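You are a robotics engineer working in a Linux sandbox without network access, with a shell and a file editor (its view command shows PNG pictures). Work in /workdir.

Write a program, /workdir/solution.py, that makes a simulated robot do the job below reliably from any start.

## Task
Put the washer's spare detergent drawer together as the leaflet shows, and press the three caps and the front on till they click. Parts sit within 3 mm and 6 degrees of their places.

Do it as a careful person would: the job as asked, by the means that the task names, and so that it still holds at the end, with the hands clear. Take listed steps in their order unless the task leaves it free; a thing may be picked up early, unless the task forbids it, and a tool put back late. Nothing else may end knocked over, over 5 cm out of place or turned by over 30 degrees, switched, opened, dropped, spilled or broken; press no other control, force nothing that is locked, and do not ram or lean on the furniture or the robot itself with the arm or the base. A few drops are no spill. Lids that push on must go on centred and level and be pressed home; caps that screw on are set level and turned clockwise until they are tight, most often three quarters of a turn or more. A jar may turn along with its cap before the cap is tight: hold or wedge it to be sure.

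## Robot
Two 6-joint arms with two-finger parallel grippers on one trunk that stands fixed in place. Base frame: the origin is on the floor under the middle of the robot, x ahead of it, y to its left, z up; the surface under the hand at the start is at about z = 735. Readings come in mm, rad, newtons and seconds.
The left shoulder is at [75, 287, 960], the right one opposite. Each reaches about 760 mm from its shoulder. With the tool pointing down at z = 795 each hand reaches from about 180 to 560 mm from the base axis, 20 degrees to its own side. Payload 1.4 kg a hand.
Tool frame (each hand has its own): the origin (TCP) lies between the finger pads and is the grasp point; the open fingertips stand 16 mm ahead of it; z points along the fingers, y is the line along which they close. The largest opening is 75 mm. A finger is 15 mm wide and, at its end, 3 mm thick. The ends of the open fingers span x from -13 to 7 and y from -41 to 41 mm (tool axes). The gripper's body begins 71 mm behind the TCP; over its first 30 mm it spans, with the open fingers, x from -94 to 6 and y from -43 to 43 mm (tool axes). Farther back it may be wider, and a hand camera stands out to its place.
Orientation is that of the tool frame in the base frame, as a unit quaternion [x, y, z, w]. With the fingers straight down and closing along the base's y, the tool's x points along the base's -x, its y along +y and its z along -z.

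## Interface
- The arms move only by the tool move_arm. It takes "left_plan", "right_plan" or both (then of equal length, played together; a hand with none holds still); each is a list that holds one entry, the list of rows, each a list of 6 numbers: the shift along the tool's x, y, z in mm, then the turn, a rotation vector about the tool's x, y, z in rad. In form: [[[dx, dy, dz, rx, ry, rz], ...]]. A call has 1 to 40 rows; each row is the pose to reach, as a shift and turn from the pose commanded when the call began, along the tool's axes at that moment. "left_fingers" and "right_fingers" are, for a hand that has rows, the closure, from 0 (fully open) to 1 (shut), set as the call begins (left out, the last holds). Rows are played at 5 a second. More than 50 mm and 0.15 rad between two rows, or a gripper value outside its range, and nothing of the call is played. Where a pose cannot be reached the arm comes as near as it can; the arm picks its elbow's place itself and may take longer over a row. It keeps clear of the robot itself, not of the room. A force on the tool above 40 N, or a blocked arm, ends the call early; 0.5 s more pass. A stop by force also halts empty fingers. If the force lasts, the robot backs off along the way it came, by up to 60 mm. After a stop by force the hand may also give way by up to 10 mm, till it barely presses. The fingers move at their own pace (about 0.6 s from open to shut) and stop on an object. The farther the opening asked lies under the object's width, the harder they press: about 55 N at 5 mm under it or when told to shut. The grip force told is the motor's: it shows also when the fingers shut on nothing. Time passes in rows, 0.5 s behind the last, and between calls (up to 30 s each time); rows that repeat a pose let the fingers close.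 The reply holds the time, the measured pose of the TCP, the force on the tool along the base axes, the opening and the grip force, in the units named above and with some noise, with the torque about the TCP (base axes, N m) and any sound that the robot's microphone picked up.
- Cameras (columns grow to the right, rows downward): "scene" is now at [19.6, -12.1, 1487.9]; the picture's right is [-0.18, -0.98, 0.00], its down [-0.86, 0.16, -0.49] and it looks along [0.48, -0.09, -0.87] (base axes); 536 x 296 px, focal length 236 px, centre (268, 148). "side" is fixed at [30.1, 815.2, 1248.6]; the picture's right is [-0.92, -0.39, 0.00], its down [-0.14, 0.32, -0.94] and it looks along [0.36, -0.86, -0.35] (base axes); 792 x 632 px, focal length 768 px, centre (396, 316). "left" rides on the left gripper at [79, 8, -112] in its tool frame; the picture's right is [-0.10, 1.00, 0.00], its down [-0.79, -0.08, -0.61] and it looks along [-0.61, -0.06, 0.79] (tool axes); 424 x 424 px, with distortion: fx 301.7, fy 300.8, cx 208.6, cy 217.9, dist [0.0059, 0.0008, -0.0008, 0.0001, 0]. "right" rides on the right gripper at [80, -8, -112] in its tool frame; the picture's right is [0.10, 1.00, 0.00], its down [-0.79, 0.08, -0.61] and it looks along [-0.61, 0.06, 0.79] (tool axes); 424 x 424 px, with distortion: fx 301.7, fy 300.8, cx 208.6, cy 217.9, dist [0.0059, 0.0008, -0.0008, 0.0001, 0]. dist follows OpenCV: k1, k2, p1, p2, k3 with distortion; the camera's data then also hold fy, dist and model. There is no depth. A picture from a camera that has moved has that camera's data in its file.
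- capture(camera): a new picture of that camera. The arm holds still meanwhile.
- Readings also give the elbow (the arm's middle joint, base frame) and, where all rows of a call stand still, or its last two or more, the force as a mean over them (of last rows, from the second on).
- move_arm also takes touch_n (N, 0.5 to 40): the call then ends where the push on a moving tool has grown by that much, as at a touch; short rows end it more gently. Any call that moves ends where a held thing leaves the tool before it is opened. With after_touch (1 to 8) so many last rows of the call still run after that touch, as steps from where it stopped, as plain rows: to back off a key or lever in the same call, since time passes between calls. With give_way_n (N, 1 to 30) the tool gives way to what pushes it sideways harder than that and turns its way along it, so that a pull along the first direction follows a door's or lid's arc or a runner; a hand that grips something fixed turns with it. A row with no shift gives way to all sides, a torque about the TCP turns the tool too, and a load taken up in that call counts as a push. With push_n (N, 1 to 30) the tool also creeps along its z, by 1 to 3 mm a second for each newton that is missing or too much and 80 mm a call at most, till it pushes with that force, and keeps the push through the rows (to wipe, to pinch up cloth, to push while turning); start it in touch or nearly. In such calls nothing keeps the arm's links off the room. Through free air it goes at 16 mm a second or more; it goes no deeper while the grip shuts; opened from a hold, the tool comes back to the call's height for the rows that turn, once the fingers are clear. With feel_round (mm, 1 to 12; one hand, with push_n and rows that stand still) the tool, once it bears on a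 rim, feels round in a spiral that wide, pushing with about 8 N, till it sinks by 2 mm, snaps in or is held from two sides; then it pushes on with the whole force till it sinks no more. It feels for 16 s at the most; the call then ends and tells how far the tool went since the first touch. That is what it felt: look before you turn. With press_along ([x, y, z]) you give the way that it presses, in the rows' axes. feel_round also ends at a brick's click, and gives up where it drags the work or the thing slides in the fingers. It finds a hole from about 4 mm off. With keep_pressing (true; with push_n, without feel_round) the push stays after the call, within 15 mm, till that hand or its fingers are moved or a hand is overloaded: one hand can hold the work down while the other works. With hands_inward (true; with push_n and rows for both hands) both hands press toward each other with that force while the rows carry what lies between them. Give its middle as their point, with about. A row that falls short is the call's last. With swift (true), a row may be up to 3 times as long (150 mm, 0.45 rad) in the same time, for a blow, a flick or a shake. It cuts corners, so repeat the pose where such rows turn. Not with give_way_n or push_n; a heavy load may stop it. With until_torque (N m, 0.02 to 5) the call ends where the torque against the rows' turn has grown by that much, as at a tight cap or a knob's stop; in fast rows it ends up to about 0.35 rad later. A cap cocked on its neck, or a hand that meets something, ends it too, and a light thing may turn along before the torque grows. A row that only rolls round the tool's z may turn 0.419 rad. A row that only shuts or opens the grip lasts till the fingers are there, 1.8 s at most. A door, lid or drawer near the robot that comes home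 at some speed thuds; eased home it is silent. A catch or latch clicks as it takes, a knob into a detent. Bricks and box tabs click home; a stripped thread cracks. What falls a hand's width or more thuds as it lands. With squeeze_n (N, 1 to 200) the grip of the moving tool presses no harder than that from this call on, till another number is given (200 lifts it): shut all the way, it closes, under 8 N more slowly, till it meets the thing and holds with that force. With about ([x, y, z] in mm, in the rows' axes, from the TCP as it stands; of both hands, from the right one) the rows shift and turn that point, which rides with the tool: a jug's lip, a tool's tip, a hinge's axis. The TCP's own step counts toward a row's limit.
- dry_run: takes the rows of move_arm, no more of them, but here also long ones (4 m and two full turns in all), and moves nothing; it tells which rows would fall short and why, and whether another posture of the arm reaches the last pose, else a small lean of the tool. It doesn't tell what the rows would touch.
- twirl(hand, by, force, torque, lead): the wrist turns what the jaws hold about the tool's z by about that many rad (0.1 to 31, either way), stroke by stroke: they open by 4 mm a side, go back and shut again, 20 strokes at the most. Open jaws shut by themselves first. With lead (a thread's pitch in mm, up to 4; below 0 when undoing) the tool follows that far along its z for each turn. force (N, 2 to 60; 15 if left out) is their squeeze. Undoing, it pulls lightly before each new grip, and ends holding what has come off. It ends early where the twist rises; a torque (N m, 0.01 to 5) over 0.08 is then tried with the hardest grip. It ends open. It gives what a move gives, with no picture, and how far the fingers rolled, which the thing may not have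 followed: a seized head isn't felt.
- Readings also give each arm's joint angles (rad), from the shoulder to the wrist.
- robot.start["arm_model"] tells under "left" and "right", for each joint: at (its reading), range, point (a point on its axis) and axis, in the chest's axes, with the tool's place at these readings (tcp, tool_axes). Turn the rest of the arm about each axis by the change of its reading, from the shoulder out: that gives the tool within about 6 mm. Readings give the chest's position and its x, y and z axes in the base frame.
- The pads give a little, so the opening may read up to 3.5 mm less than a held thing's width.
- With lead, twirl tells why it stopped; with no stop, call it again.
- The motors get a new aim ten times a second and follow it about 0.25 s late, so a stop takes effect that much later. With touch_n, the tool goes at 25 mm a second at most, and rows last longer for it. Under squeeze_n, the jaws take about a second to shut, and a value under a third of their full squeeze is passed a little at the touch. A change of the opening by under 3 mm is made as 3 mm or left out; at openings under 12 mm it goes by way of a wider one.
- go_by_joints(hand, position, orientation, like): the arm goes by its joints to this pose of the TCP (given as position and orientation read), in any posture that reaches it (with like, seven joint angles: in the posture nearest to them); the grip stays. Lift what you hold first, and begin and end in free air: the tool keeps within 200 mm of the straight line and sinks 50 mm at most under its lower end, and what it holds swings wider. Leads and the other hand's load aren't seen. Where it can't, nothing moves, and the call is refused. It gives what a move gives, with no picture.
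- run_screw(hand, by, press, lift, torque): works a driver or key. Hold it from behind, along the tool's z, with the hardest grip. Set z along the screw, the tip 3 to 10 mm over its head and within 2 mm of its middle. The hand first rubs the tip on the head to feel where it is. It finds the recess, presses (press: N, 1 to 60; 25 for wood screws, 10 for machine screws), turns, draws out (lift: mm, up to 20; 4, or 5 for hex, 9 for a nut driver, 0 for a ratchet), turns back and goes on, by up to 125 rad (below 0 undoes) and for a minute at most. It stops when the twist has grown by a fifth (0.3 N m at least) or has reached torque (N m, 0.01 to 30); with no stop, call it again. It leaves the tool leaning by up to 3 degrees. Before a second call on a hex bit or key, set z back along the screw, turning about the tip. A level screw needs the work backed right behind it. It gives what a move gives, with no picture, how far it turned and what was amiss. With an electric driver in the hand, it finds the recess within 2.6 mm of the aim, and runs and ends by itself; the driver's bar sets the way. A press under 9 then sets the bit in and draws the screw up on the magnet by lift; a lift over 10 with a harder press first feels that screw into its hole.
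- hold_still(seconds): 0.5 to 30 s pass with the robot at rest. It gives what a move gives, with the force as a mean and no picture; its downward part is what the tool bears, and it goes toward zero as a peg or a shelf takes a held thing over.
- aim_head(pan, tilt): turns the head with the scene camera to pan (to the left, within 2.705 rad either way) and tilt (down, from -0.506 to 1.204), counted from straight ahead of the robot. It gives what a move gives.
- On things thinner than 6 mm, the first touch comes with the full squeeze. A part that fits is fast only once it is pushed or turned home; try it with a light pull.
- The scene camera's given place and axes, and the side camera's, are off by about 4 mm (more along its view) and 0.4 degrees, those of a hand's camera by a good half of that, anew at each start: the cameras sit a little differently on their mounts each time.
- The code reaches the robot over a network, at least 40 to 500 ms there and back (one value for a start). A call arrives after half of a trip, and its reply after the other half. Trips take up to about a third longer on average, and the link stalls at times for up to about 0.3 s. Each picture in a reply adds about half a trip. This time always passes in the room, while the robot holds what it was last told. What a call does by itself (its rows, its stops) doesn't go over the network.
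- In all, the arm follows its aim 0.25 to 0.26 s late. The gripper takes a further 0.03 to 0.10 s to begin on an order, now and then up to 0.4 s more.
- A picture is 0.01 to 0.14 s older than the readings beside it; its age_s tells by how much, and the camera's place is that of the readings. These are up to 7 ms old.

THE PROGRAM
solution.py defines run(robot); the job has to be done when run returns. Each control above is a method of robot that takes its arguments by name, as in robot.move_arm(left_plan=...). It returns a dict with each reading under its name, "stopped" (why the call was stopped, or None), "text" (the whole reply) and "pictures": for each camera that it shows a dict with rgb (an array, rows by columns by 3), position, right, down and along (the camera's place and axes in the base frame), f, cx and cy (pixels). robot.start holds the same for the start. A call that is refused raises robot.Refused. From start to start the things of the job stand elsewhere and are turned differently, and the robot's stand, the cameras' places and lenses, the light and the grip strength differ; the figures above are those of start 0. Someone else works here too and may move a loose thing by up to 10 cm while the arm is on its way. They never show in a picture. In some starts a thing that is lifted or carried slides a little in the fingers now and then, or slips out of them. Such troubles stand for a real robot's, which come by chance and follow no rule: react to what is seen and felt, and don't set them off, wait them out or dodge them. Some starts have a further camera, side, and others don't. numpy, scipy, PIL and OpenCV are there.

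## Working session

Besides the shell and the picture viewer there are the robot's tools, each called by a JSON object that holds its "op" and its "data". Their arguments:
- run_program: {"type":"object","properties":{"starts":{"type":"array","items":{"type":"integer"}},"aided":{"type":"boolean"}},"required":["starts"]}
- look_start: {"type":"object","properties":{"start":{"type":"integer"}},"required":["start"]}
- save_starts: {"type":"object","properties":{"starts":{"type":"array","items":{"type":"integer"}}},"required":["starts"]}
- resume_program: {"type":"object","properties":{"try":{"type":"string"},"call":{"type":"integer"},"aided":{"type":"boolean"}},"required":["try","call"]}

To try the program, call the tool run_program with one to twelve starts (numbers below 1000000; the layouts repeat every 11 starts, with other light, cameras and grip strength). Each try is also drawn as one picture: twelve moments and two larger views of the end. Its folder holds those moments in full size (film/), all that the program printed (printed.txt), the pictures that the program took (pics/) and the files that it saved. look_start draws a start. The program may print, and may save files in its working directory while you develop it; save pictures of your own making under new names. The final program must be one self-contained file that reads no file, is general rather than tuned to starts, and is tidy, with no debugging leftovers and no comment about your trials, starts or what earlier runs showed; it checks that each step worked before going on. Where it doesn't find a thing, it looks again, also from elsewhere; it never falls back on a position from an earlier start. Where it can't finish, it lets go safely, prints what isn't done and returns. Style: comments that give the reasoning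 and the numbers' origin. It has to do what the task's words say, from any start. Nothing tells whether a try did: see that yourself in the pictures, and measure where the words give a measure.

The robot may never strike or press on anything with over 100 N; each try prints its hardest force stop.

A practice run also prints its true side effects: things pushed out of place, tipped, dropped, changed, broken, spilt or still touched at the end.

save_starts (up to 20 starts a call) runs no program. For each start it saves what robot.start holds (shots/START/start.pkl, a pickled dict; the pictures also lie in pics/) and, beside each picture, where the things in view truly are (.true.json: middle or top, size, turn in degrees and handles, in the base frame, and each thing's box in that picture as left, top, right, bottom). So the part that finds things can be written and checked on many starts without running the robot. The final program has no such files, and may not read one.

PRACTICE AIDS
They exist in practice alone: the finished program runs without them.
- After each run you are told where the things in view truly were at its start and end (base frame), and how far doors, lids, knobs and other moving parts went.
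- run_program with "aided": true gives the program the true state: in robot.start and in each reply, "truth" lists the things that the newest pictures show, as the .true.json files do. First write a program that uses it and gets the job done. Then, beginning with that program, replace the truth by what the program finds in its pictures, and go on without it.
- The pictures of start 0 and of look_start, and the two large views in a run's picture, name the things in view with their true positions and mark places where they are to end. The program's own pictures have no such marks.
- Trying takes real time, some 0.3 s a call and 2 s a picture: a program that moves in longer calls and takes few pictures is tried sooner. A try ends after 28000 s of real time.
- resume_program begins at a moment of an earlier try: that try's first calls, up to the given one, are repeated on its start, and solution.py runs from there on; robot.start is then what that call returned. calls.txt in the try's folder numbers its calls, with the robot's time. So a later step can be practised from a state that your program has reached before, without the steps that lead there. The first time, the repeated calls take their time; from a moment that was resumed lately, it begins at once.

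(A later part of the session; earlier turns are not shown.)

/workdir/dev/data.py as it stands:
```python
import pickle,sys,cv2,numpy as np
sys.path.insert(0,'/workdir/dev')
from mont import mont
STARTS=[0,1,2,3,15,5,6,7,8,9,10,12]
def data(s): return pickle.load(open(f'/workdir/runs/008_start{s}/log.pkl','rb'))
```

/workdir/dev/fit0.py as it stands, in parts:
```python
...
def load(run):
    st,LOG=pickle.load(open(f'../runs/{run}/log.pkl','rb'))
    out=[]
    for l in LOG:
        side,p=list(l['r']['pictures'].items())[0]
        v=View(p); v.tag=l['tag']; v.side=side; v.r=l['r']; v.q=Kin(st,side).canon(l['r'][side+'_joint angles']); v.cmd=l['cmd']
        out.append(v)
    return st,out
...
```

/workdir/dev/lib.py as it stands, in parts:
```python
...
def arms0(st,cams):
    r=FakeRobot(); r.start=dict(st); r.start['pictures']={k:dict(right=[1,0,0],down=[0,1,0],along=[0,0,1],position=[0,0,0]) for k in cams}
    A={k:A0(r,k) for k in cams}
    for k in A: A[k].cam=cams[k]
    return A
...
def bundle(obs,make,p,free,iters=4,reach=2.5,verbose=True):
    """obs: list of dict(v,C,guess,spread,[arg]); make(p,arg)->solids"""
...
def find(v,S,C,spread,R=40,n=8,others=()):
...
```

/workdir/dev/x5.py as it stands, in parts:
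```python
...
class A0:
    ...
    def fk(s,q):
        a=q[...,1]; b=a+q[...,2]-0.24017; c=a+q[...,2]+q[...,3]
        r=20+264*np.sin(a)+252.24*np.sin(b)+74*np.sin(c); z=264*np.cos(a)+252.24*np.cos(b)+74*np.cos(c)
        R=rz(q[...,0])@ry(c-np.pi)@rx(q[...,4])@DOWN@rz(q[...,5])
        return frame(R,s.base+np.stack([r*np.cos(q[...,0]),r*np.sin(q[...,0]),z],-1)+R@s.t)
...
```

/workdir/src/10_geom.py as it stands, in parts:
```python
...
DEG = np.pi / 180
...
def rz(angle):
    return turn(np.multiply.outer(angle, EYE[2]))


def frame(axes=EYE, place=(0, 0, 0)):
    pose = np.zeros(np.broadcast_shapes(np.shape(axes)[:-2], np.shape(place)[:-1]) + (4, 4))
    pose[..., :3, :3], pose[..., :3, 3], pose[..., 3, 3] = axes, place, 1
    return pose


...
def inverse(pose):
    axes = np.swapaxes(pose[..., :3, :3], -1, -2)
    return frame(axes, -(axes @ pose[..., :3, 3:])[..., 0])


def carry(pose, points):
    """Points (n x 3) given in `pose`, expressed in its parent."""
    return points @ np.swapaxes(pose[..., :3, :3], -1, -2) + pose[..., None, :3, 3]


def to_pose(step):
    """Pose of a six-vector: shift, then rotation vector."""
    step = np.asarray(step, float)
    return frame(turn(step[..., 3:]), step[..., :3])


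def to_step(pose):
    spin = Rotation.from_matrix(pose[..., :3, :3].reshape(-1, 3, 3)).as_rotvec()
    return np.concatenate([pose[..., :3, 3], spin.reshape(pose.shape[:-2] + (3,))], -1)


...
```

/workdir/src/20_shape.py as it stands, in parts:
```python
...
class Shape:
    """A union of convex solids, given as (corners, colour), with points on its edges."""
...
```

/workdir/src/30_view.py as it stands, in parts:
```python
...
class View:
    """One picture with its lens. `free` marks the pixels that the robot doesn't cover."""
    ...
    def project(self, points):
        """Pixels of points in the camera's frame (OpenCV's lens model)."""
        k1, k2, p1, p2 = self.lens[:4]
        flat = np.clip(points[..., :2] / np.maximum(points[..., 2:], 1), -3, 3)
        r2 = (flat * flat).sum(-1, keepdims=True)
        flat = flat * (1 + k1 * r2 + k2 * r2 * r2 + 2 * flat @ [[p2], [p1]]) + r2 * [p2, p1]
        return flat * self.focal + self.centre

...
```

View /workdir/m.png

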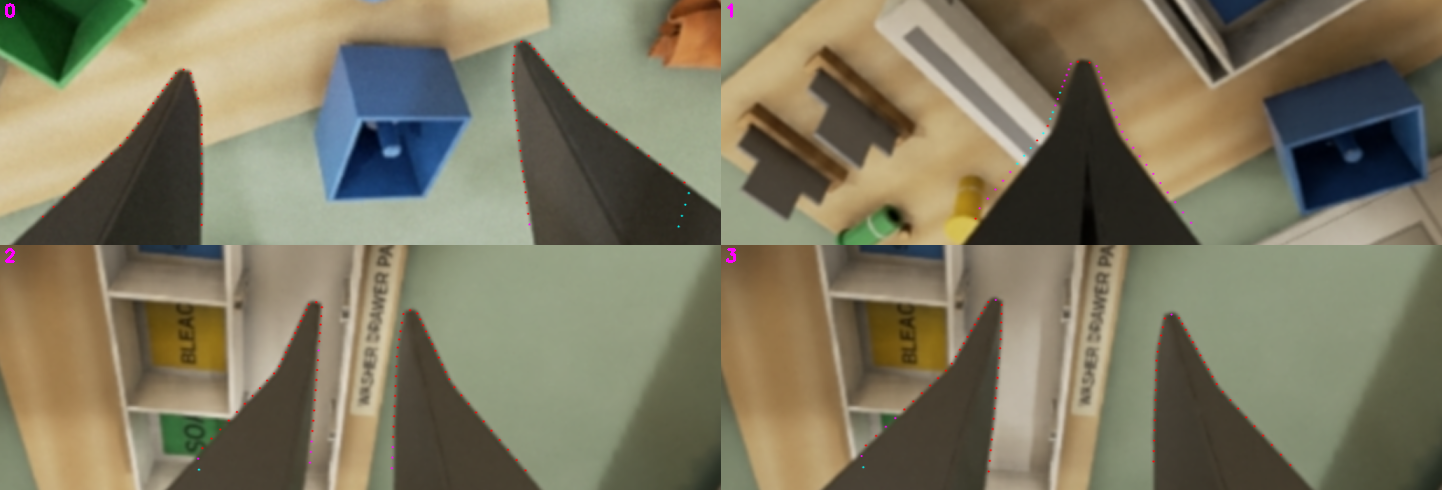

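```bash
cd /workdir/dev; cat >> lib.py <<'E'
SECT=((16,-6.2,2.7),(-10.5,-27,7.5),(-34,-50,17.3),(-60,-95,28))
def fingers(w):
    out=[]
    for s in(-1,1):
        cuts=[box(x,5.5,s*w/2,s*(w/2+t),z,z)[::2] for z,x,t in SECT]
        out+=[(np.vstack(c),GREY) for c in zip(cuts,cuts[1:])]
    return out
FING=Shape(fingers(75),3,False)
def mount(pic,cam):
    v=View(pic); v.free[255:]=0
    return inverse(find(v,FING,inverse(cam),np.diag([2.5,2.5,2.5,.003,.003,.003])**2,14,0)[0])
def hview(pic,cam,w=75):
    v=View(pic); v.free[305:]=0
    for c,_ in fingers(w): cv2.fillConvexPoly(v.free,cv2.convexHull(v.project(carry(inverse(cam),c)).round().astype(np.int32)),0)
    v.free=cv2.erode(v.free,np.ones((7,7),np.uint8)); return v
E
cat > m_shell2.py <<'E'
from lib import *
p0=dict(L=120,W=62.5,H=36,wy=59.5,xb=-117,xf=117,m0=-1,m1=2,a0=-45,a1=-42,b0=30,b1=33,c0=105,c1=108,fl=3,r1=-53.5,r2=30.5,rg=2.25,rw=4.75,rd=3.75,rh=32,lx=30,ly=22,l1=-81,l2=-6,l3=69,lyc=30.75,lz=3.3,Hi=36)
def make(p,arg=None):
    g=type('P',(),p)
    L=[(-g.L,g.L,-g.W,g.W,0,g.fl),(-g.L,g.L,g.wy,g.W,0,g.H),(-g.L,g.L,-g.W,-g.wy,0,g.H),(-g.L,g.xb,-g.W,g.W,0,g.H),(g.xf,g.L,-g.W,g.W,0,g.H),
       (-g.L+1,g.c1,g.m0,g.m1,1,g.H)]
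    L+=[(a,b,g.m1-1,g.W-1,1,g.H) for a,b in((g.a0,g.a1),(g.b0,g.b1),(g.c0,g.c1))]
    L+=[(x-g.lx,x+g.lx,g.lyc-g.ly,g.lyc+g.ly,1,g.lz) for x in(g.l1,g.l2,g.l3)]
    if arg:
      for x in(g.r1,g.r2):
        for s in(-1,1):
            L+=[(x+s*g.rg,x+s*g.rw,g.m0+1,g.m0-g.rd,1,g.rh),(x+s*g.rg,x+s*g.rw,-g.wy-1,-g.wy+g.rd,1,g.rh)]
    return [(box(*b),WHITE) for b in L]
if __name__=='__main__':
    S=Shape(make(p0),4); out={}
    for s in STARTS[int(sys.argv[1])::2]:
        t0=time.time(); st,tr,LOG,cams=data(s); A=arms0(st,cams)
        t=[t for t in tr if 'shell' in t['name']][0]; O=frame(rz(t['yaw']*DEG),np.array(t['centre'])-[0,0,18])
        M={}
        for k in cams:
            Ms=[mount(l['pic'],cams[k]) for l in LOG if l['cam']==k and l['tag']!='park'][:5]
            E=to_step(inverse(cams[k])@np.array(Ms)); M[k]=cams[k]@to_pose(np.median(E,0)); print(s,k,np.median(E,0)[:3],E.std(0)[:3])
        fits={}
        for i,l in enumerate(LOG):
            if 'shell' in l['tag']:
                k=l['cam']; v=hview(l['pic'],M[k]); C=inverse(A[k].fk(l['q'])@M[k])@O
                C,sh,I=find(v,S,C,np.diag([30,30,30,.1,.1,.1])**2,50,10); fits[i]=(C,sh,I)
        print(np.array([f[1] for f in fits.values()]),time.time()-t0,flush=True)
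        pickle.dump((M,O,fits),open(f'fit_{s}.pkl','wb'))
E
export OMP_NUM_THREADS=1 OPENBLAS_NUM_THREADS=1; python3 m_shell2.py 0 > o0.txt & python3 m_shell2.py 1 > o1.txt; wait; cat o0.txt o1.txt
```

```text
0 left [-1.   -0.34  0.65] [0.03 0.02 0.04]
0 right [0.4  0.62 0.36] [0.01 0.04 0.08]
[0.86 0.86 0.92 0.87 0.89 0.95 0.85 0.91 0.9  0.89 0.94 0.92 0.9  0.9  0.95 0.95 0.96 0.93] 10.296799421310425
2 left [0.1  0.33 2.04] [0.04 0.08 0.06]
2 right [1.89 1.43 6.01] [0.01 0.02 0.02]
[0.81 0.87 0.78 0.77 0.8  0.9  0.87 0.84 0.83 0.9  0.89 0.93 0.92 0.91 0.94 0.86 0.92 0.9 ] 10.587576627731323
15 left [-1.04  1.42  1.4 ] [0.01 0.04 0.03]
15 right [2.93 1.5  4.  ] [0.03 0.04 0.03]
[0.85 0.72 0.94 0.95 0.88 0.89 0.91 0.95 0.9  0.96 0.9  0.91 0.92 0.89 0.93 0.87 0.91 0.95] 10.183451652526855
6 left [-1.96 -0.18 -1.6 ] [0.02 0.03 0.04]
6 right [ 1.44  0.62 -3.12] [0.01 0.02 0.06]
[0.91 0.95 0.84 0.96 0.87 0.88 0.89 0.95 0.96 0.88 0.86 0.77 0.86 0.83 0.91 0.89 0.91 0.79] 10.371543645858765
8 left [-2.35 -2.51  1.77] [0.01 0.04 0.04]
8 right [ 2.16 -0.77  3.93] [0.02 0.02 0.05]
[0.86 0.9  0.91 0.92 0.8  0.9  0.78 0.77 0.82 0.88 0.93 0.84 0.89 0.88 0.93 0.86 0.84 0.83] 10.629331111907959
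10 left [-1.71  0.44 -1.23] [0.02 0.05 0.02]
10 right [0.13 0.11 3.06] [0.03 0.01 0.01]
[0.94 0.94 0.94 0.86 0.94 0.96 0.97 0.91 0.92 0.89 0.94 0.95 0.9  0.93 0.95 0.96 0.89 0.88] 10.811799049377441
1 left [-2.66 -0.02 -4.12] [0.02 0.05 0.09]
1 right [ 2.07  0.92 -0.58] [0.01 0.01 0.03]
[0.83 0.85 0.92 0.83 0.79 0.92 0.92 0.94 0.89 0.95 0.97 0.94 0.86 0.93 0.96 0.93 0.92 0.94] 10.902721405029297
3 left [-3.59  0.02  0.11] [0.02 0.06 0.07]
3 right [2.48 0.06 0.77] [0.02 0.03 0.07]
[0.93 0.96 0.93 0.95 0.92 0.86 0.91 0.95 0.86 0.9  0.94 0.89 0.88 0.97 0.95 0.93 0.93 0.9 ] 11.818803548812866
5 left [-2.79 -2.82 -3.28] [0.02 0.03 0.04]
5 right [0.26 0.2  6.22] [0.03 0.01 0.02]
[0.53 0.67 0.87 0.94 0.9  0.66 0.92 0.9  0.67 0.9  0.9  0.93 0.9  0.95 0.86 0.86 0.92 0.89] 11.593259334564209
7 left [-2.91 -3.48  1.39] [0.05 0.02 0.04]
7 right [ 1.4  -0.01 -0.85] [0.01 0.02 0.01]
[0.96 0.92 0.91 0.95 0.94 0.91 0.85 0.93 0.88 0.94 0.95 0.93 0.92 0.87 0.94 0.93 0.92 0.92] 11.18138575553894
9 left [ 0.06 -1.91 -1.88] [0.01 0.02 0.03]
9 right [ 5.2   1.13 -0.49] [0.02 0.01 0.02]
[0.9  0.97 0.88 0.93 0.93 0.93 0.96 0.97 0.89 0.92 0.95 0.91 0.86 0.93 0.9  0.92 0.83 0.95] 11.016664743423462
12 left [ 1.37  1.05 -0.36] [0.02 0.04 0.03]
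12 right [2.6  0.76 0.48] [0.01 0.01 0.02]
[0.89 0.9  0.93 0.91 0.88 0.97 0.86 0.96 0.89 0.88 0.95 0.92 0.93 0.95 0.88 0.94 0.94 0.82] 11.577642679214478
```

```bash
cd /workdir/dev; cat > t.py <<'E'
from m_shell2 import *
obs=[]
for s in STARTS:
    st,tr,LOG,cams=data(s); M,O,fits=pickle.load(open(f'fit_{s}.pkl','rb'))
    for i,(C,sh,I) in fits.items():
        if sh>0.86 and len(obs)<170:
            obs.append(dict(v=hview(LOG[i]['pic'],M[LOG[i]['cam']]),C=C,guess=C,spread=np.diag([30,30,30,.1,.1,.1])**2,arg=0))
obs=obs[::1]
p=bundle(obs,make,p0,'W H wy xb xf m0 m1 a0 a1 b0 b1 c0 c1 lx ly l1 l2 l3 lyc lz'.split(),4,2.5)
for o in obs: o['arg']=1
p=bundle(obs,make,p,'r1 r2 rg rw rd rh'.split(),4,2)
E
python3 t.py; cat > t2.py <<'E'
from m_shell2 import *
from scipy.optimize import least_squares
def torque(a,q):
    A=q[...,1]; b=A+q[...,2]-0.24; c=A+q[...,2]+q[...,3]
    t4=0.9*9.8*0.16*np.sin(c); t3=9.8*(1.0*0.13+1.3*0.252)*np.sin(b)+t4; t2=9.8*(1.5*0.13+2.3*0.264)*np.sin(A)+t3
    t5=0.6*9.8*0.09*np.sin(q[...,4])*-np.cos(c)
    return np.stack([0*t2,t2,t3,t4,t5,0*t2],-1)
D=[]
for s in STARTS:
    st,tr,LOG,cams=data(s); A=arms0(st,cams); M,O,fits=pickle.load(open(f'fit_{s}.pkl','rb'))
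    for k in cams:
        ii=[i for i in fits if LOG[i]['cam']==k and fits[i][1]>0.7]
        D.append((s,k,A[k],M[k],O,np.array([LOG[i]['q'] for i in ii]),np.array([np.sign(LOG[i]['dir']) for i in ii]),np.array([fits[i][0] for i in ii])))
def res(x,d,mode):
    s,k,a,M,O,q,dr,C=d
    qt=q+x[:6]*DEG+dr*x[18:24]*DEG*('p' in mode)+torque(a,q)*x[24:30]*DEG/5*('g' in mode)
    T=a.fk(qt)@to_pose(x[30:36]*[1,1,1,DEG,DEG,DEG]*('t' in mode))@M@to_pose(x[6:12]*[1,1,1,DEG,DEG,DEG])@C
    e=to_step(inverse(O@to_pose(x[12:18]*[1,1,1,DEG,DEG,DEG]))@T)/[1,1,1,DEG,DEG,DEG]
    return e
pri=np.r_[[3]*6,[.5]*3,[.25]*3,[.4,.4,.3,.05,.05,.3],[.3]*6,[1]*6,[2,2,2,1,1,1]]
for mode in('','p','g','pg','pgt'):
    R=[];X=[]
    for d in D:
        x=least_squares(lambda x:np.r_[(res(x,d,mode)/[.7,.7,.7,.2,.2,.2]).ravel(),x/pri],np.zeros(36)).x
        R.append(res(x,d,mode)); X.append(x)
        if mode=='pg': print(d[0],d[1][0],x[:6],x[6:12],'play',x[18:24],'sag',x[25:29],R[-1].std(0)[:3])
    print(mode,np.vstack(R).std(0),'raw',np.vstack([res(np.zeros(36),d,mode) for d in D]).std(0)); X=np.array(X)
    if 'pg' in mode: print(X.mean(0).reshape(6,6)); print(X.std(0).reshape(6,6))
E
python3 t2.py
```

```text
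share 0.940 W=62.48(0.01) H=34.99(0.02) wy=59.55(0.01) xb=-117.06(0.01) xf=116.94(0.02) m0=-0.93(0.01) m1=2.00(0.01) a0=-45.07(0.02) a1=-42.08(0.02) b0=29.90(0.02) b1=32.97(0.02) c0=104.86(0.02) c1=107.97(0.02) lx=29.95(0.01) ly=21.91(0.01) l1=-81.05(0.02) l2=-6.07(0.02) l3=68.96(0.02) lyc=30.79(0.01) lz=3.37(0.03)
share 0.904 r1=-54.26(0.02) r2=29.99(0.02) rg=2.37(0.01) rw=4.36(0.01) rd=3.60(0.01) rh=31.61(0.03)
 [1.21 1.27 1.41 0.22 0.18 0.18] raw [9.28 7.19 7.87 1.97 1.83 2.21]
p [0.85 0.91 1.08 0.18 0.17 0.12] raw [9.28 7.19 7.87 1.97 1.83 2.21]
g [1.02 1.15 0.82 0.2  0.19 0.17] raw [9.28 7.19 7.87 1.97 1.83 2.21]
0 l [-0.34 -1.27  1.53 -2.08  0.44 -1.22] [-0.52  1.2  -1.01  0.08 -0.11  0.26] play [-0.03  0.06  0.09  0.02  0.02 -0.01] sag [ 0.1   0.3   0.21 -3.12] [0.8  0.93 0.82]
0 r [ 0.39 -2.35  1.75 -2.45 -0.1  -0.22] [ 0.37  0.44 -1.09  0.03  0.11 -0.16] play [-0.01 -0.03 -0.    0.01 -0.07 -0.06] sag [ 0.6   0.18  1.46 -2.3 ] [0.88 0.98 0.79]
1 l [-1.5  -6.36  4.56 -5.06  0.88  0.01] [-0.17  0.29 -1.15  0.07 -0.08  0.04] play [-0.11 -0.13 -0.28 -0.27 -0.22  0.03] sag [ 1.68 -0.39 -0.55 -1.59] [0.92 1.21 1.35]
1 r [ 0.65  0.07 -0.94  0.9  -1.15 -3.58] [ 0.09  0.03 -0.31  0.12  0.09 -0.02] play [-0.12  0.01  0.14 -0.   -0.03 -0.03] sag [ 0.24  0.02  0.91 -0.32] [0.5  0.41 0.52]
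2 l [-0.35  3.56 -2.64  3.27  1.43  0.27] [-0.11 -0.56  0.29  0.19  0.01  0.08] play [-0.27 -0.03  0.04 -0.08 -0.04 -0.04] sag [-1.14  0.2  -1.29  1.06] [0.93 0.96 0.71]
2 r [-0.25  1.82 -1.85  2.88 -1.27 -1.62] [-0.04  0.51  0.07  0.13  0.03  0.02] play [-0.18  0.04  0.17 -0.03 -0.13 -0.01] sag [-0.18 -0.04  1.36 -0.13] [0.64 0.74 0.39]
3 l [ 0.58  1.68 -1.79  2.46  0.87  1.48] [-0.36 -0.01  0.12  0.18 -0.04  0.23] play [-0.23  0.04  0.12 -0.14 -0.05  0.08] sag [-0.16  0.14  0.78  0.67] [0.64 0.78 0.48]
3 r [-0.74  0.32 -1.85  1.42  1.11 -1.42] [ 0.22  0.21 -0.07  0.18 -0.03 -0.19] play [-0.14 -0.02 -0.03 -0.15  0.07  0.04] sag [ 0.11  1.26  1.63 -0.34] [0.64 0.63 0.85]
15 l [-0.49 -2.08  0.37 -1.07  0.63  0.93] [-0.32  0.58  0.05  0.06  0.01  0.24] play [-0.1  -0.18 -0.22 -0.17 -0.04 -0.03] sag [ 0.7   0.6   0.81 -0.35] [0.46 0.32 0.7 ]
15 r [-0.31 -0.63  0.45 -0.02  0.33 -0.61] [ 0.22  0.5  -0.33  0.12  0.04 -0.13] play [-0.12 -0.01  0.   -0.03 -0.1  -0.02] sag [ 0.18 -0.03  1.9  -0.21] [0.38 0.71 0.6 ]
5 l [-0.93  2.5  -1.84  2.29  1.15  5.11] [-0.09  0.25  0.59  0.41  0.03  0.14] play [-0.21 -0.06  0.08  0.09  0.24  0.07] sag [-0.93  0.18 -1.06  0.07] [0.53 0.33 0.58]
5 r [-0.14 -0.11  0.97  0.47 -0.49  3.59] [ 0.06  0.22 -0.31  0.13 -0.03 -0.03] play [-0.1  -0.    0.02 -0.01 -0.06 -0.09] sag [-0.07 -0.25  0.56 -0.77] [0.77 0.47 0.38]
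6 l [ 0.66  3.43 -3.5   3.66  1.22 -3.56] [-0.3   0.04 -0.27  0.19 -0.18  0.03] play [-0.15  0.07  0.17 -0.04 -0.03  0.  ] sag [-0.66  0.85  1.23 -0.2 ] [0.9  0.85 0.68]
6 r [-0.49  0.98 -1.68  1.98  0.19 -1.55] [ 0.07  0.26 -0.33  0.13  0.01 -0.06] play [-0.05  0.    0.15  0.05  0.02  0.03] sag [ 0.    0.43  1.68 -0.32] [1.08 0.79 0.42]
7 l [-0.39  1.56 -1.83  2.25  1.83  0.91] [-0.05 -0.11  0.64  0.18 -0.15 -0.06] play [-0.18 -0.08 -0.07 -0.12 -0.03  0.03] sag [-0.31  0.24  1.5   1.17] [0.86 0.73 0.43]
7 r [-1.33  4.5  -3.7   5.36  1.35 -2.74] [0.03 0.34 0.2  0.09 0.12 0.03] play [-0.15 -0.09 -0.07 -0.19 -0.    0.05] sag [-0.76  0.06  0.75 -0.09] [0.81 1.06 0.55]
8 l [ 0.21  1.21 -0.51  1.73  0.29  1.26] [-0.25  0.07 -0.14  0.12 -0.08  0.11] play [-0.18  0.01 -0.   -0.15 -0.09  0.03] sag [-0.22 -0.69  0.56 -0.09] [0.48 0.87 0.58]
8 r [-0.27  1.44 -1.53  3.24 -1.38  2.18] [ 0.3  -0.38 -0.07  0.2   0.09 -0.1 ] play [-0.16 -0.05  0.01 -0.12 -0.04  0.07] sag [ 0.02 -0.74  1.    0.18] [0.88 0.51 0.58]
9 l [-0.33 -0.2  -0.48  0.38  0.8   4.63] [-0.17  0.23 -0.31  0.24 -0.01  0.15] play [-0.15 -0.08 -0.16 -0.17 -0.02 -0.02] sag [ 0.21  0.17  1.54 -1.07] [0.57 0.51 0.64]
9 r [-0.45 -0.01 -1.41  2.04 -0.12  2.87] [-0.04  0.26 -0.06  0.27  0.15  0.16] play [-0.15 -0.19 -0.1  -0.1  -0.15  0.02] sag [ 0.29  0.39  0.8  -0.07] [0.6  0.55 0.64]
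10 l [ 0.33 -0.38 -0.56  0.48 -0.72  2.06] [-0.14  0.33 -0.45  0.05  0.04  0.15] play [-0.17 -0.1   0.02  0.06 -0.09  0.01] sag [ 0.24  0.48  1.43 -1.12] [0.38 0.43 0.5 ]
10 r [ 0.67 -0.88  0.56 -0.45 -1.99  0.81] [ 0.05  0.35 -0.28  0.05 -0.07 -0.08] play [-0.17 -0.03 -0.06 -0.09 -0.13  0.04] sag [ 0.12  0.11  0.92 -0.52] [0.38 0.58 0.64]
12 l [-1.54 -8.11  4.87 -6.06  0.84 -0.11] [-0.64  0.87 -1.13 -0.05 -0.16  0.31] play [-0.07  0.01  0.29  0.27 -0.02 -0.06] sag [ 2.24  0.56  0.18 -2.42] [0.96 1.2  0.97]
12 r [ 0.54  0.27 -1.21  0.7  -1.1  -3.97] [ 0.1   0.19 -0.16  0.23  0.14  0.  ] play [-0.18 -0.04 -0.01 -0.01 -0.14 -0.04] sag [-0.02  0.67  1.54 -0.73] [0.3  0.74 0.45]
pg [0.73 0.78 0.67 0.17 0.18 0.13] raw [9.28 7.19 7.87 1.97 1.83 2.21]
[[-0.24  0.04 -0.51  0.76  0.21  0.23]
 [-0.07  0.25 -0.23  0.14 -0.    0.05]
 [-0.08  0.14 -0.07 -0.01 -0.   -0.19]
 [-0.14 -0.04  0.01 -0.06 -0.05  0.  ]
 [-0.    0.09  0.2   0.83 -0.52  0.  ]
 [ 0.    0.    0.    0.    0.    0.  ]]
[[0.65 2.76 2.09 2.61 1.02 2.42]
 [0.24 0.35 0.47 0.09 0.09 0.14]
 [0.37 0.38 0.07 0.05 0.04 0.37]
 [0.06 0.07 0.13 0.11 0.09 0.04]
 [0.   0.71 0.44 0.82 1.   0.  ]
 [0.   0.   0.   0.   0.   0.  ]]
pgt [0.67 0.67 0.63 0.17 0.18 0.12] raw [9.28 7.19 7.87 1.97 1.83 2.21]
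[[-0.22  0.29 -0.51  0.63  0.18  0.23]
 [-0.01  0.05 -0.08 -0.01 -0.    0.  ]
 [-0.1   0.1  -0.06 -0.01 -0.   -0.19]
 [-0.15 -0.05  0.   -0.06 -0.04  0.01]
 [ 0.    0.07  0.15  0.67 -0.17 -0.  ]
 [ 0.19 -0.11 -1.46 -0.05  0.19  0.05]]
[[0.64 2.45 2.09 2.77 1.   2.21]
 [0.03 0.08 0.12 0.05 0.02 0.01]
 [0.31 0.33 0.07 0.04 0.03 0.36]
 [0.04 0.06 0.12 0.1  0.08 0.04]
 [0.   0.65 0.42 0.72 0.5  0.  ]
 [0.46 0.48 2.25 0.14 0.1  0.25]]
```

```bash
cd /workdir/dev; export OMP_NUM_THREADS=1; cat > t3.py <<'E'
exec(open('t2.py').read().split('def res')[0])
U=np.array([1,1,1,DEG,DEG,DEG])
BL=dict(j=[1,3,3,3,1.5,3],J=[.7]*6,m=[.5]*3+[.25]*3,o=[.4,.4,.3,.05,.05,.3],p=[.15]*6,g=[1]*6,t=[2,2,2,2,2,2],w=[4,4,4,2.5,2.5,2.5],a=[4,4,4,2.5,2.5,2.5],
  l=[3,3,3,3,3,3], s=[.6]*6, c=[.6]*6, k=[.6]*6, L=[2]*6)
def res(x,d,mode):
    s,k,a,M,O,q,dr,C=d
    b={m:x[6*i:6*i+6] for i,m in enumerate(mode)}; g=lambda m:b.get(m,np.zeros(6))
    qt=q+DEG*(g('j')+g('J')+dr*g('p')+torque(a,q)*g('g')/5+g('s')*np.sin(q)+g('c')*np.cos(q)+g('k')*(q-q.mean(0)))
    T=a.fk(qt); 
    if 'L' in b:
        A=q[:,1]; bb=A+q[:,2]-0.24; c=A+q[:,2]+q[:,3]; L=g('L')
        r=L[0]*np.sin(A)+L[1]*np.sin(bb)+L[2]*np.sin(c); z=L[0]*np.cos(A)+L[1]*np.cos(bb)+L[2]*np.cos(c)
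        T[:,:3,3]+=np.c_[r*np.cos(q[:,0]),r*np.sin(q[:,0]),z]+T[:,:3,:3]@L[3:]
    w=to_pose(g('w')*U); T=frame(w[:3,:3]@T[:,:3,:3],T[:,:3,3]+w[:3,3])
    Z=rz(q[:,0]); w=to_pose(g('a')*U); T=frame(Z@w[:3,:3]@np.swapaxes(Z,1,2)@T[:,:3,:3],T[:,:3,3]+Z@w[:3,3])
    T=T@to_pose(g('t')*U)@M@to_pose(g('m')*U)@C
    return to_step(inverse(O@to_pose(g('o')*U))@T)/U
for mode in sys.argv[1:]:
    R=[];X=[];ev=0; pri=np.concatenate([BL[m] for m in mode]); sg=np.array([.6,.6,.6,.16,.16,.13])
    for d in D:
        r=least_squares(lambda x:np.r_[(res(x*pri,d,mode)/sg).ravel(),x],np.zeros(len(pri)))
        R.append(res(r.x*pri,d,mode)); X.append(r.x*pri); ev+=r.cost+0.5*np.linalg.slogdet(r.jac.T@r.jac)[1]
    X=np.array(X); print(mode,'ev %.0f'%ev,np.vstack(R).std(0),'|',' '.join('%s%s'%(m,np.sqrt((X[:,6*i:6*i+6]**2).mean(0)).round(1)) for i,m in enumerate(mode) if m not in 'mop'),flush=True)
E
python3 t3.py mopj mopjg mopJw mopJa mopJt mopJwt mopJgw > o0.txt & python3 t3.py mopjgL mopjgk mopjga mopjgw mopjgsc mopjgt> o1.txt; wait; cat o0.txt o1.txt
```

```text
mopj ev 2298 [0.83 0.88 1.05 0.17 0.15 0.11] | j[0.7 1.2 1.8 2.7 1.  2.5]
mopjg ev 2016 [0.7  0.76 0.67 0.16 0.17 0.12] | j[0.7 2.7 2.1 2.7 1.  2.4] g[0.  0.7 0.6 1.5 1.3 0. ]
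mopJw ev 1800 [0.57 0.58 0.63 0.12 0.1  0.11] | J[0.4 0.4 0.5 1.6 0.9 2.1] w[7.  2.3 3.5 0.8 0.4 0.4]
mopJa ev 1987 [0.72 0.69 0.65 0.14 0.11 0.11] | J[0.6 0.5 0.5 1.4 0.9 2.2] a[4.6 2.5 3.9 0.5 0.9 0.4]
mopJt ev 2380 [0.74 0.71 0.93 0.19 0.17 0.11] | J[0.6 0.9 1.2 2.4 1.  0.4] t[0.7 1.4 3.3 0.2 0.2 2.1]
mopJwt ev 1841 [0.54 0.55 0.64 0.12 0.1  0.11] | J[0.4 0.4 0.5 1.6 0.9 0.4] w[6.5 2.2 3.1 0.8 0.4 0.4] t[0.5 1.4 1.6 0.1 0.2 2.1]
mopJgw ev 1804 [0.54 0.55 0.56 0.12 0.1  0.11] | J[0.4 0.5 0.3 1.5 0.9 2. ] g[0.  0.2 0.5 0.9 0.5 0. ] w[6.5 2.2 3.1 0.8 0.4 0.4]
mopjgL ev 1761 [0.53 0.52 0.61 0.13 0.12 0.11] | j[0.7 1.5 1.1 2.5 1.  2.4] g[0.  0.4 0.4 0.6 0.7 0. ] L[2.4 2.9 1.2 0.6 0.6 3.1]
mopjgk ev 1890 [0.56 0.54 0.63 0.14 0.15 0.11] | j[0.7 1.7 2.5 3.  1.  2.4] g[0.  0.5 0.5 0.4 0.1 0. ] k[0.4 0.4 0.6 0.6 0.3 0.1]
mopjga ev 1857 [0.62 0.6  0.52 0.12 0.11 0.11] | j[0.7 1.5 1.  2.  0.9 2.5] g[0.  0.5 0.5 0.9 1.3 0. ] a[4.4 2.3 3.7 0.5 0.7 0.5]
mopjgw ev 1718 [0.51 0.5  0.54 0.11 0.1  0.11] | j[0.5 1.1 0.8 2.2 0.9 2.4] g[0.  0.4 0.5 0.8 0.4 0. ] w[6.3 2.3 3.7 0.7 0.3 0.4]
mopjgsc ev 1892 [0.52 0.53 0.61 0.14 0.15 0.1 ] | j[0.5 1.7 2.5 2.8 0.9 2.5] g[0.  0.5 0.4 0.4 0.1 0. ] s[0.4 0.2 0.3 0.5 0.3 0.1] c[0.3 0.4 0.6 0.4 0.3 0.2]
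mopjgt ev 2054 [0.66 0.66 0.64 0.16 0.17 0.11] | j[0.7 2.4 2.1 2.8 1.  1.9] g[0.  0.6 0.5 1.2 0.7 0. ] t[0.5 0.5 2.8 0.2 0.2 0.6]
```

```bash
cd /workdir; ls; ls dev src runs; cat src/10_geom.py src/20_shape.py src/30_view.py
```

```text
dev
m.png
m_scene.png
m_side.png
pics
runs
shots
solution.py
src
start0
tl.py
y.png
z.png
dev:
cal4.pkl
data.py
fit0.py
fit_0.pkl
fit_1.pkl
fit_10.pkl
fit_12.pkl
fit_15.pkl
fit_2.pkl
fit_3.pkl
fit_5.pkl
fit_6.pkl
fit_7.pkl
fit_8.pkl
fit_9.pkl
front.pkl
ins.pkl
kin0.py
kin1.py
lib.py
m_finger.py
m_shell.py
m_shell2.py
mont.py
o0.txt
o1.txt
shellC.pkl
shellfit.pkl
t.py
t2.py
t3.py
x1.py
x2.py
x3.py
x4.py
x5.py

runs:
002_start4
003_start4
004_start4
005_start4
006_start13
006_start4
006_start7
007_start4
008_start0
008_start1
008_start10
008_start12
008_start15
008_start2
008_start3
008_start5
008_start6
008_start7
008_start8
008_start9

src:
10_geom.py
20_shape.py
30_view.py
import itertools
import cv2
import numpy as np
from scipy.spatial import ConvexHull
from scipy.spatial.transform import Rotation

cv2.setNumThreads(1)

# ---------------------------------------------------------------- geometry
# Poses are 4 x 4 matrices in mm; all helpers take stacks of them as well.

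DEG = np.pi / 180
EYE = np.eye(3)
DOWN = np.diag([-1., 1., -1.])      # tool axes with the fingers straight down
norm = np.linalg.norm


def turn(v):
    """Rotation matrices of rotation vectors (Rodrigues' formula)."""
    v = np.asarray(v, float)
    a = norm(v, axis=-1)[..., None, None] / np.pi
    k = np.zeros(v.shape + (3,))
    k[..., (2, 0, 1), (1, 2, 0)] = v
    k[..., (1, 2, 0), (2, 0, 1)] = -v
    return EYE + np.sinc(a) * k + 0.5 * np.sinc(a / 2) ** 2 * k @ k


def rx(angle):
    return turn(np.multiply.outer(angle, EYE[0]))


def ry(angle):
    return turn(np.multiply.outer(angle, EYE[1]))


def rz(angle):
    return turn(np.multiply.outer(angle, EYE[2]))


def frame(axes=EYE, place=(0, 0, 0)):
    pose = np.zeros(np.broadcast_shapes(np.shape(axes)[:-2], np.shape(place)[:-1]) + (4, 4))
    pose[..., :3, :3], pose[..., :3, 3], pose[..., 3, 3] = axes, place, 1
    return pose


def shift(x=0., y=0., z=0.):
    return frame(place=(x, y, z))


def inverse(pose):
    axes = np.swapaxes(pose[..., :3, :3], -1, -2)
    return frame(axes, -(axes @ pose[..., :3, 3:])[..., 0])


def carry(pose, points):
    """Points (n x 3) given in `pose`, expressed in its parent."""
    return points @ np.swapaxes(pose[..., :3, :3], -1, -2) + pose[..., None, :3, 3]


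def to_pose(step):
    """Pose of a six-vector: shift, then rotation vector."""
    step = np.asarray(step, float)
    return frame(turn(step[..., 3:]), step[..., :3])


def to_step(pose):
    spin = Rotation.from_matrix(pose[..., :3, :3].reshape(-1, 3, 3)).as_rotvec()
    return np.concatenate([pose[..., :3, 3], spin.reshape(pose.shape[:-2] + (3,))], -1)


def adjoint(pose):
    """Maps a small step in `pose` to the same motion as a step in its parent."""
    out = np.kron(np.eye(2), pose[:3, :3])
    out[:3, 3:] = np.cross(pose[:3, 3], pose[:3, :3].T).T
    return out


def between(a, b, share):
    """Poses on the straight way from a to b."""
    return a @ to_pose(np.multiply.outer(share, to_step(inverse(a) @ b)))


def unit(v):
    return v / np.maximum(norm(v, axis=-1, keepdims=True), 1e-9)


def align(a, b):
    """The smallest rotation that turns direction a into direction b."""
    axis = np.cross(a, b)
    return turn(unit(axis) * np.arctan2(norm(axis), np.dot(a, b)))


def grid(*axes):
    """All combinations of the given values, one array for each axis."""
    return [a.ravel() for a in np.meshgrid(*axes, indexing='ij')]


# ------------------------------------------------------------------ shapes

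COLOURS = TABLE, WOOD, WHITE, GREY, GREEN, YELLOW, BLUE = range(7)


def box(x0, x1, y0, y1, z0, z1):
    return np.transpose(grid((x0, x1), (y0, y1), (z0, z1))).astype(float)


def drum(radius, z0, z1):
    """An upright cylinder as a prism of 24 sides, true to 0.4 % of its radius."""
    angle, z = grid(np.arange(24) * 15 * DEG, (z0, z1))
    return np.c_[1.004 * radius * np.c_[np.cos(angle), np.sin(angle)], z]


class Shape:
    """A union of convex solids, given as (corners, colour), with points on its edges."""

    def __init__(self, solids, spacing=3., creases=True):
        planes, marks = [], []
        for corners, _ in solids:
            hull = ConvexHull(corners)
            planes.append(np.unique(hull.equations.round(6), axis=0))
            for face, k in itertools.product(range(len(hull.simplices)), range(3)):
                other = hull.neighbors[face, k]
                n1, n2 = hull.equations[[face, other], :3]
                a, b = corners[np.delete(hull.simplices[face], k)]
                if other > face and n1 @ n2 < 0.9999 and norm(b - a) > 1:
                    count = max(1, round(norm(b - a) / spacing))
                    marks += [(a + (i + 0.5) / count * (b - a), (b - a) / count, n1, n2)
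                              for i in range(count)]
        self.colours = np.array([colour for _, colour in solids])
        self.planes = np.vstack(planes).astype(np.float32)
        self.first = np.cumsum([0] + [len(p) for p in planes[:-1]])
        corners = np.vstack([c for c, _ in solids])
        self.corners = corners[ConvexHull(corners).vertices]
        self.middle = (corners.max(0) + corners.min(0)) / 2
        self.half = np.ptp(corners, axis=0) / 2
        # An edge shows only where both of its faces lie open to the air.
        point, step, n1, n2 = np.swapaxes(marks, 0, 1)
        cosine = (n1 * n2).sum(1, keepdims=True)
        bare = ~(self.holds(point + 0.1 * (n1 + unit(cosine * n1 - n2)))
                 | self.holds(point + 0.1 * (n2 + unit(cosine * n2 - n1))))
        self.point, self.step, self.n1, self.n2 = point[bare], step[bare], n1[bare], n2[bare]
        self.sharp = (cosine[bare, 0] < 0.75) & creases

    def holds(self, points):
        depth = points @ self.planes[:, :3].T + self.planes[:, 3]
        return (np.maximum.reduceat(depth, self.first, axis=1) < 0).any(1)

    def hit(self, eye, rays):
        """Where each ray (of length 1) first enters a solid, and that solid's colour."""
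        slope = rays.astype(np.float32) @ self.planes[:, :3].T + np.float32(1e-12)
        way = -(self.planes @ np.append(eye, 1).astype(np.float32)) / slope
        enter = np.maximum.reduceat(np.where(slope < 0, way, -np.inf), self.first, axis=1)
        leave = np.minimum.reduceat(np.where(slope > 0, way, np.inf), self.first, axis=1)
        enter[(leave < enter + 0.2) | (leave < 0)] = np.inf
        return enter.min(1), self.colours[enter.argmin(1)]

    def outline(self, eye):
        """Numbers of the edge points in sight; a round side shows only at its rim."""
        rays = self.point - eye
        a, b = (rays * self.n1).sum(1) < 0, (rays * self.n2).sum(1) < 0
        seen = np.nonzero(np.where(self.sharp, a | b, a != b))[0]
        return seen[self.hit(eye, unit(rays[seen]))[0] > norm(rays[seen], axis=1) - 1]


# ---------------------------------------------------------------- pictures

def camera_pose(picture):
    axes = np.transpose([picture['right'], picture['down'], picture['along']])
    return frame(Rotation.from_matrix(axes).as_matrix(), picture['position'])


class View:
    """One picture with its lens. `free` marks the pixels that the robot doesn't cover."""

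    def __init__(self, picture, camera=None):
        self.camera = camera
        self.focal = np.array([picture['f'], picture.get('fy', picture['f'])])
        self.centre = np.array([picture['cx'], picture['cy']]) - 0.5
        self.lens = picture.get('dist', np.zeros(5))
        self.image = cv2.GaussianBlur(picture['rgb'].astype(np.float32), (0, 0), 0.5)
        self.size = np.array(self.image.shape[1::-1])
        self.free = np.ones(self.image.shape[:2], np.uint8)

    def project(self, points):
        """Pixels of points in the camera's frame (OpenCV's lens model)."""
        k1, k2, p1, p2 = self.lens[:4]
        flat = np.clip(points[..., :2] / np.maximum(points[..., 2:], 1), -3, 3)
        r2 = (flat * flat).sum(-1, keepdims=True)
        flat = flat * (1 + k1 * r2 + k2 * r2 * r2 + 2 * flat @ [[p2], [p1]]) + r2 * [p2, p1]
        return flat * self.focal + self.centre

    def ray(self, pixels):
        rays = np.insert((pixels - self.centre) / self.focal, 2, 1, axis=-1)
        rays[..., :2] += (pixels - self.project(rays)) / self.focal
        return unit(rays)

    def shows(self, pixels):
        inside = ((pixels > 3) & (pixels < self.size - 4)).all(-1)
        u, v = np.moveaxis(np.clip(pixels, 0, self.size - 1).round().astype(int), -1, 0)
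        return inside & (self.free[v, u] > 0)

    def edges(self, shape, pose, others=()):
        """Points, steps along them, pixels and picture normals of the edges in sight.

        `pose` is in the camera's frame; `others` are (shape, pose) that may hide it.
        """
        seen = shape.outline(inverse(pose)[:3, 3])
        points = carry(pose, shape.point[seen])
        pixels = self.project(points)
        along = self.project(points + unit(shape.step[seen]) @ pose[:3, :3].T) - pixels
        # An edge that points at the camera has no direction in the picture.
        keep = self.shows(pixels) & (norm(along, axis=1) * points[:, 2] > 0.3 * self.focal[0])
        for other, where in others:
            way = other.hit(inverse(where)[:3, 3], unit(points) @ where[:3, :3])[0]
            keep &= way > norm(points, axis=1) - 3
        normals = unit(along[keep])[:, ::-1] * (-1, 1)
        return shape.point[seen[keep]], norm(shape.step[seen[keep]], axis=1), pixels[keep], normals

    def match(self, pixels, normals, reach):
        """The nearest strong edge across each point: its offset in pixels and a weight."""
        steps = np.arange(-reach - 1.5, reach + 1.6, 0.5)
        lines = pixels[:, None] + steps[:, None] * normals[:, None]
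        profile = 0
        for aside in (-1, 0, 1):
            where = (lines + aside * normals[:, None, ::-1] * (1, -1)).astype(np.float32)
            profile += cv2.remap(self.image, where, None, cv2.INTER_CUBIC,
                                 borderMode=cv2.BORDER_REPLICATE) / 3
        slope = norm(profile[:, 2:] - profile[:, :-2], axis=2)
        before, here, after = slope[:, :-2], slope[:, 1:-1], slope[:, 2:]
        # Grain gives slopes of up to 4 levels a pixel; 20 is a plain edge.
        strength = np.where((here > before) & (here >= after) & (here > 4), np.minimum(here / 20, 1), 0)
        offset = steps[2:-2] + 0.25 * (before - after) / np.minimum(before - 2 * here + after, -1e-6)
        best = (strength * np.exp(-0.5 * (steps[2:-2] / (0.6 * reach)) ** 2)).argmax(1)
        rows = np.arange(len(best))
        return np.where(strength[rows, best] > 0, offset[rows, best], 0), strength[rows, best]

    def fit(self, shape, pose, guess, spread, others=(), reaches=(4, 3, 2, 2)):
        """Pulls a shape's edges onto the picture's, held by `guess` with covariance `spread`.

        Gives the pose, the share of edges that match and the edges' information matrix.
        """
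        hold = np.linalg.inv(spread)
        for reach in reaches:
            points, lengths, pixels, normals = self.edges(shape, pose, others)
            if len(points) < 6:
                return guess, 0., np.zeros((6, 6))
            offset, strength = self.match(pixels, normals, reach)
            target = pixels + offset[:, None] * normals
            for _ in range(3):
                seen = carry(pose, points)
                miss = ((self.project(seen) - target) * normals).sum(1)
                pull = np.c_[normals, -(normals * seen[:, :2]).sum(1) / seen[:, 2]]
                pull = pull * self.focal[0] / seen[:, 2:] @ pose[:3, :3]
                slope = np.c_[pull, np.cross(points, pull)]
                # Neighbours err alike: 6 pixels of edge count as one reading good to 0.6.
                weight = (strength * np.minimum(lengths * self.focal[0] / seen[:, 2] / 6, 1)
                          / 0.6 ** 2 / (1 + (miss / (0.3 * reach)) ** 2))
                information = slope.T @ (slope * weight[:, None])
                pose = pose @ to_pose(-np.linalg.solve(
                    information + hold, slope.T @ (weight * miss) + hold @ to_step(inverse(guess) @ pose)))
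        share = (strength * np.exp(-0.5 * (miss / 0.7) ** 2)) @ lengths / lengths.sum()
        return pose, share, information
```

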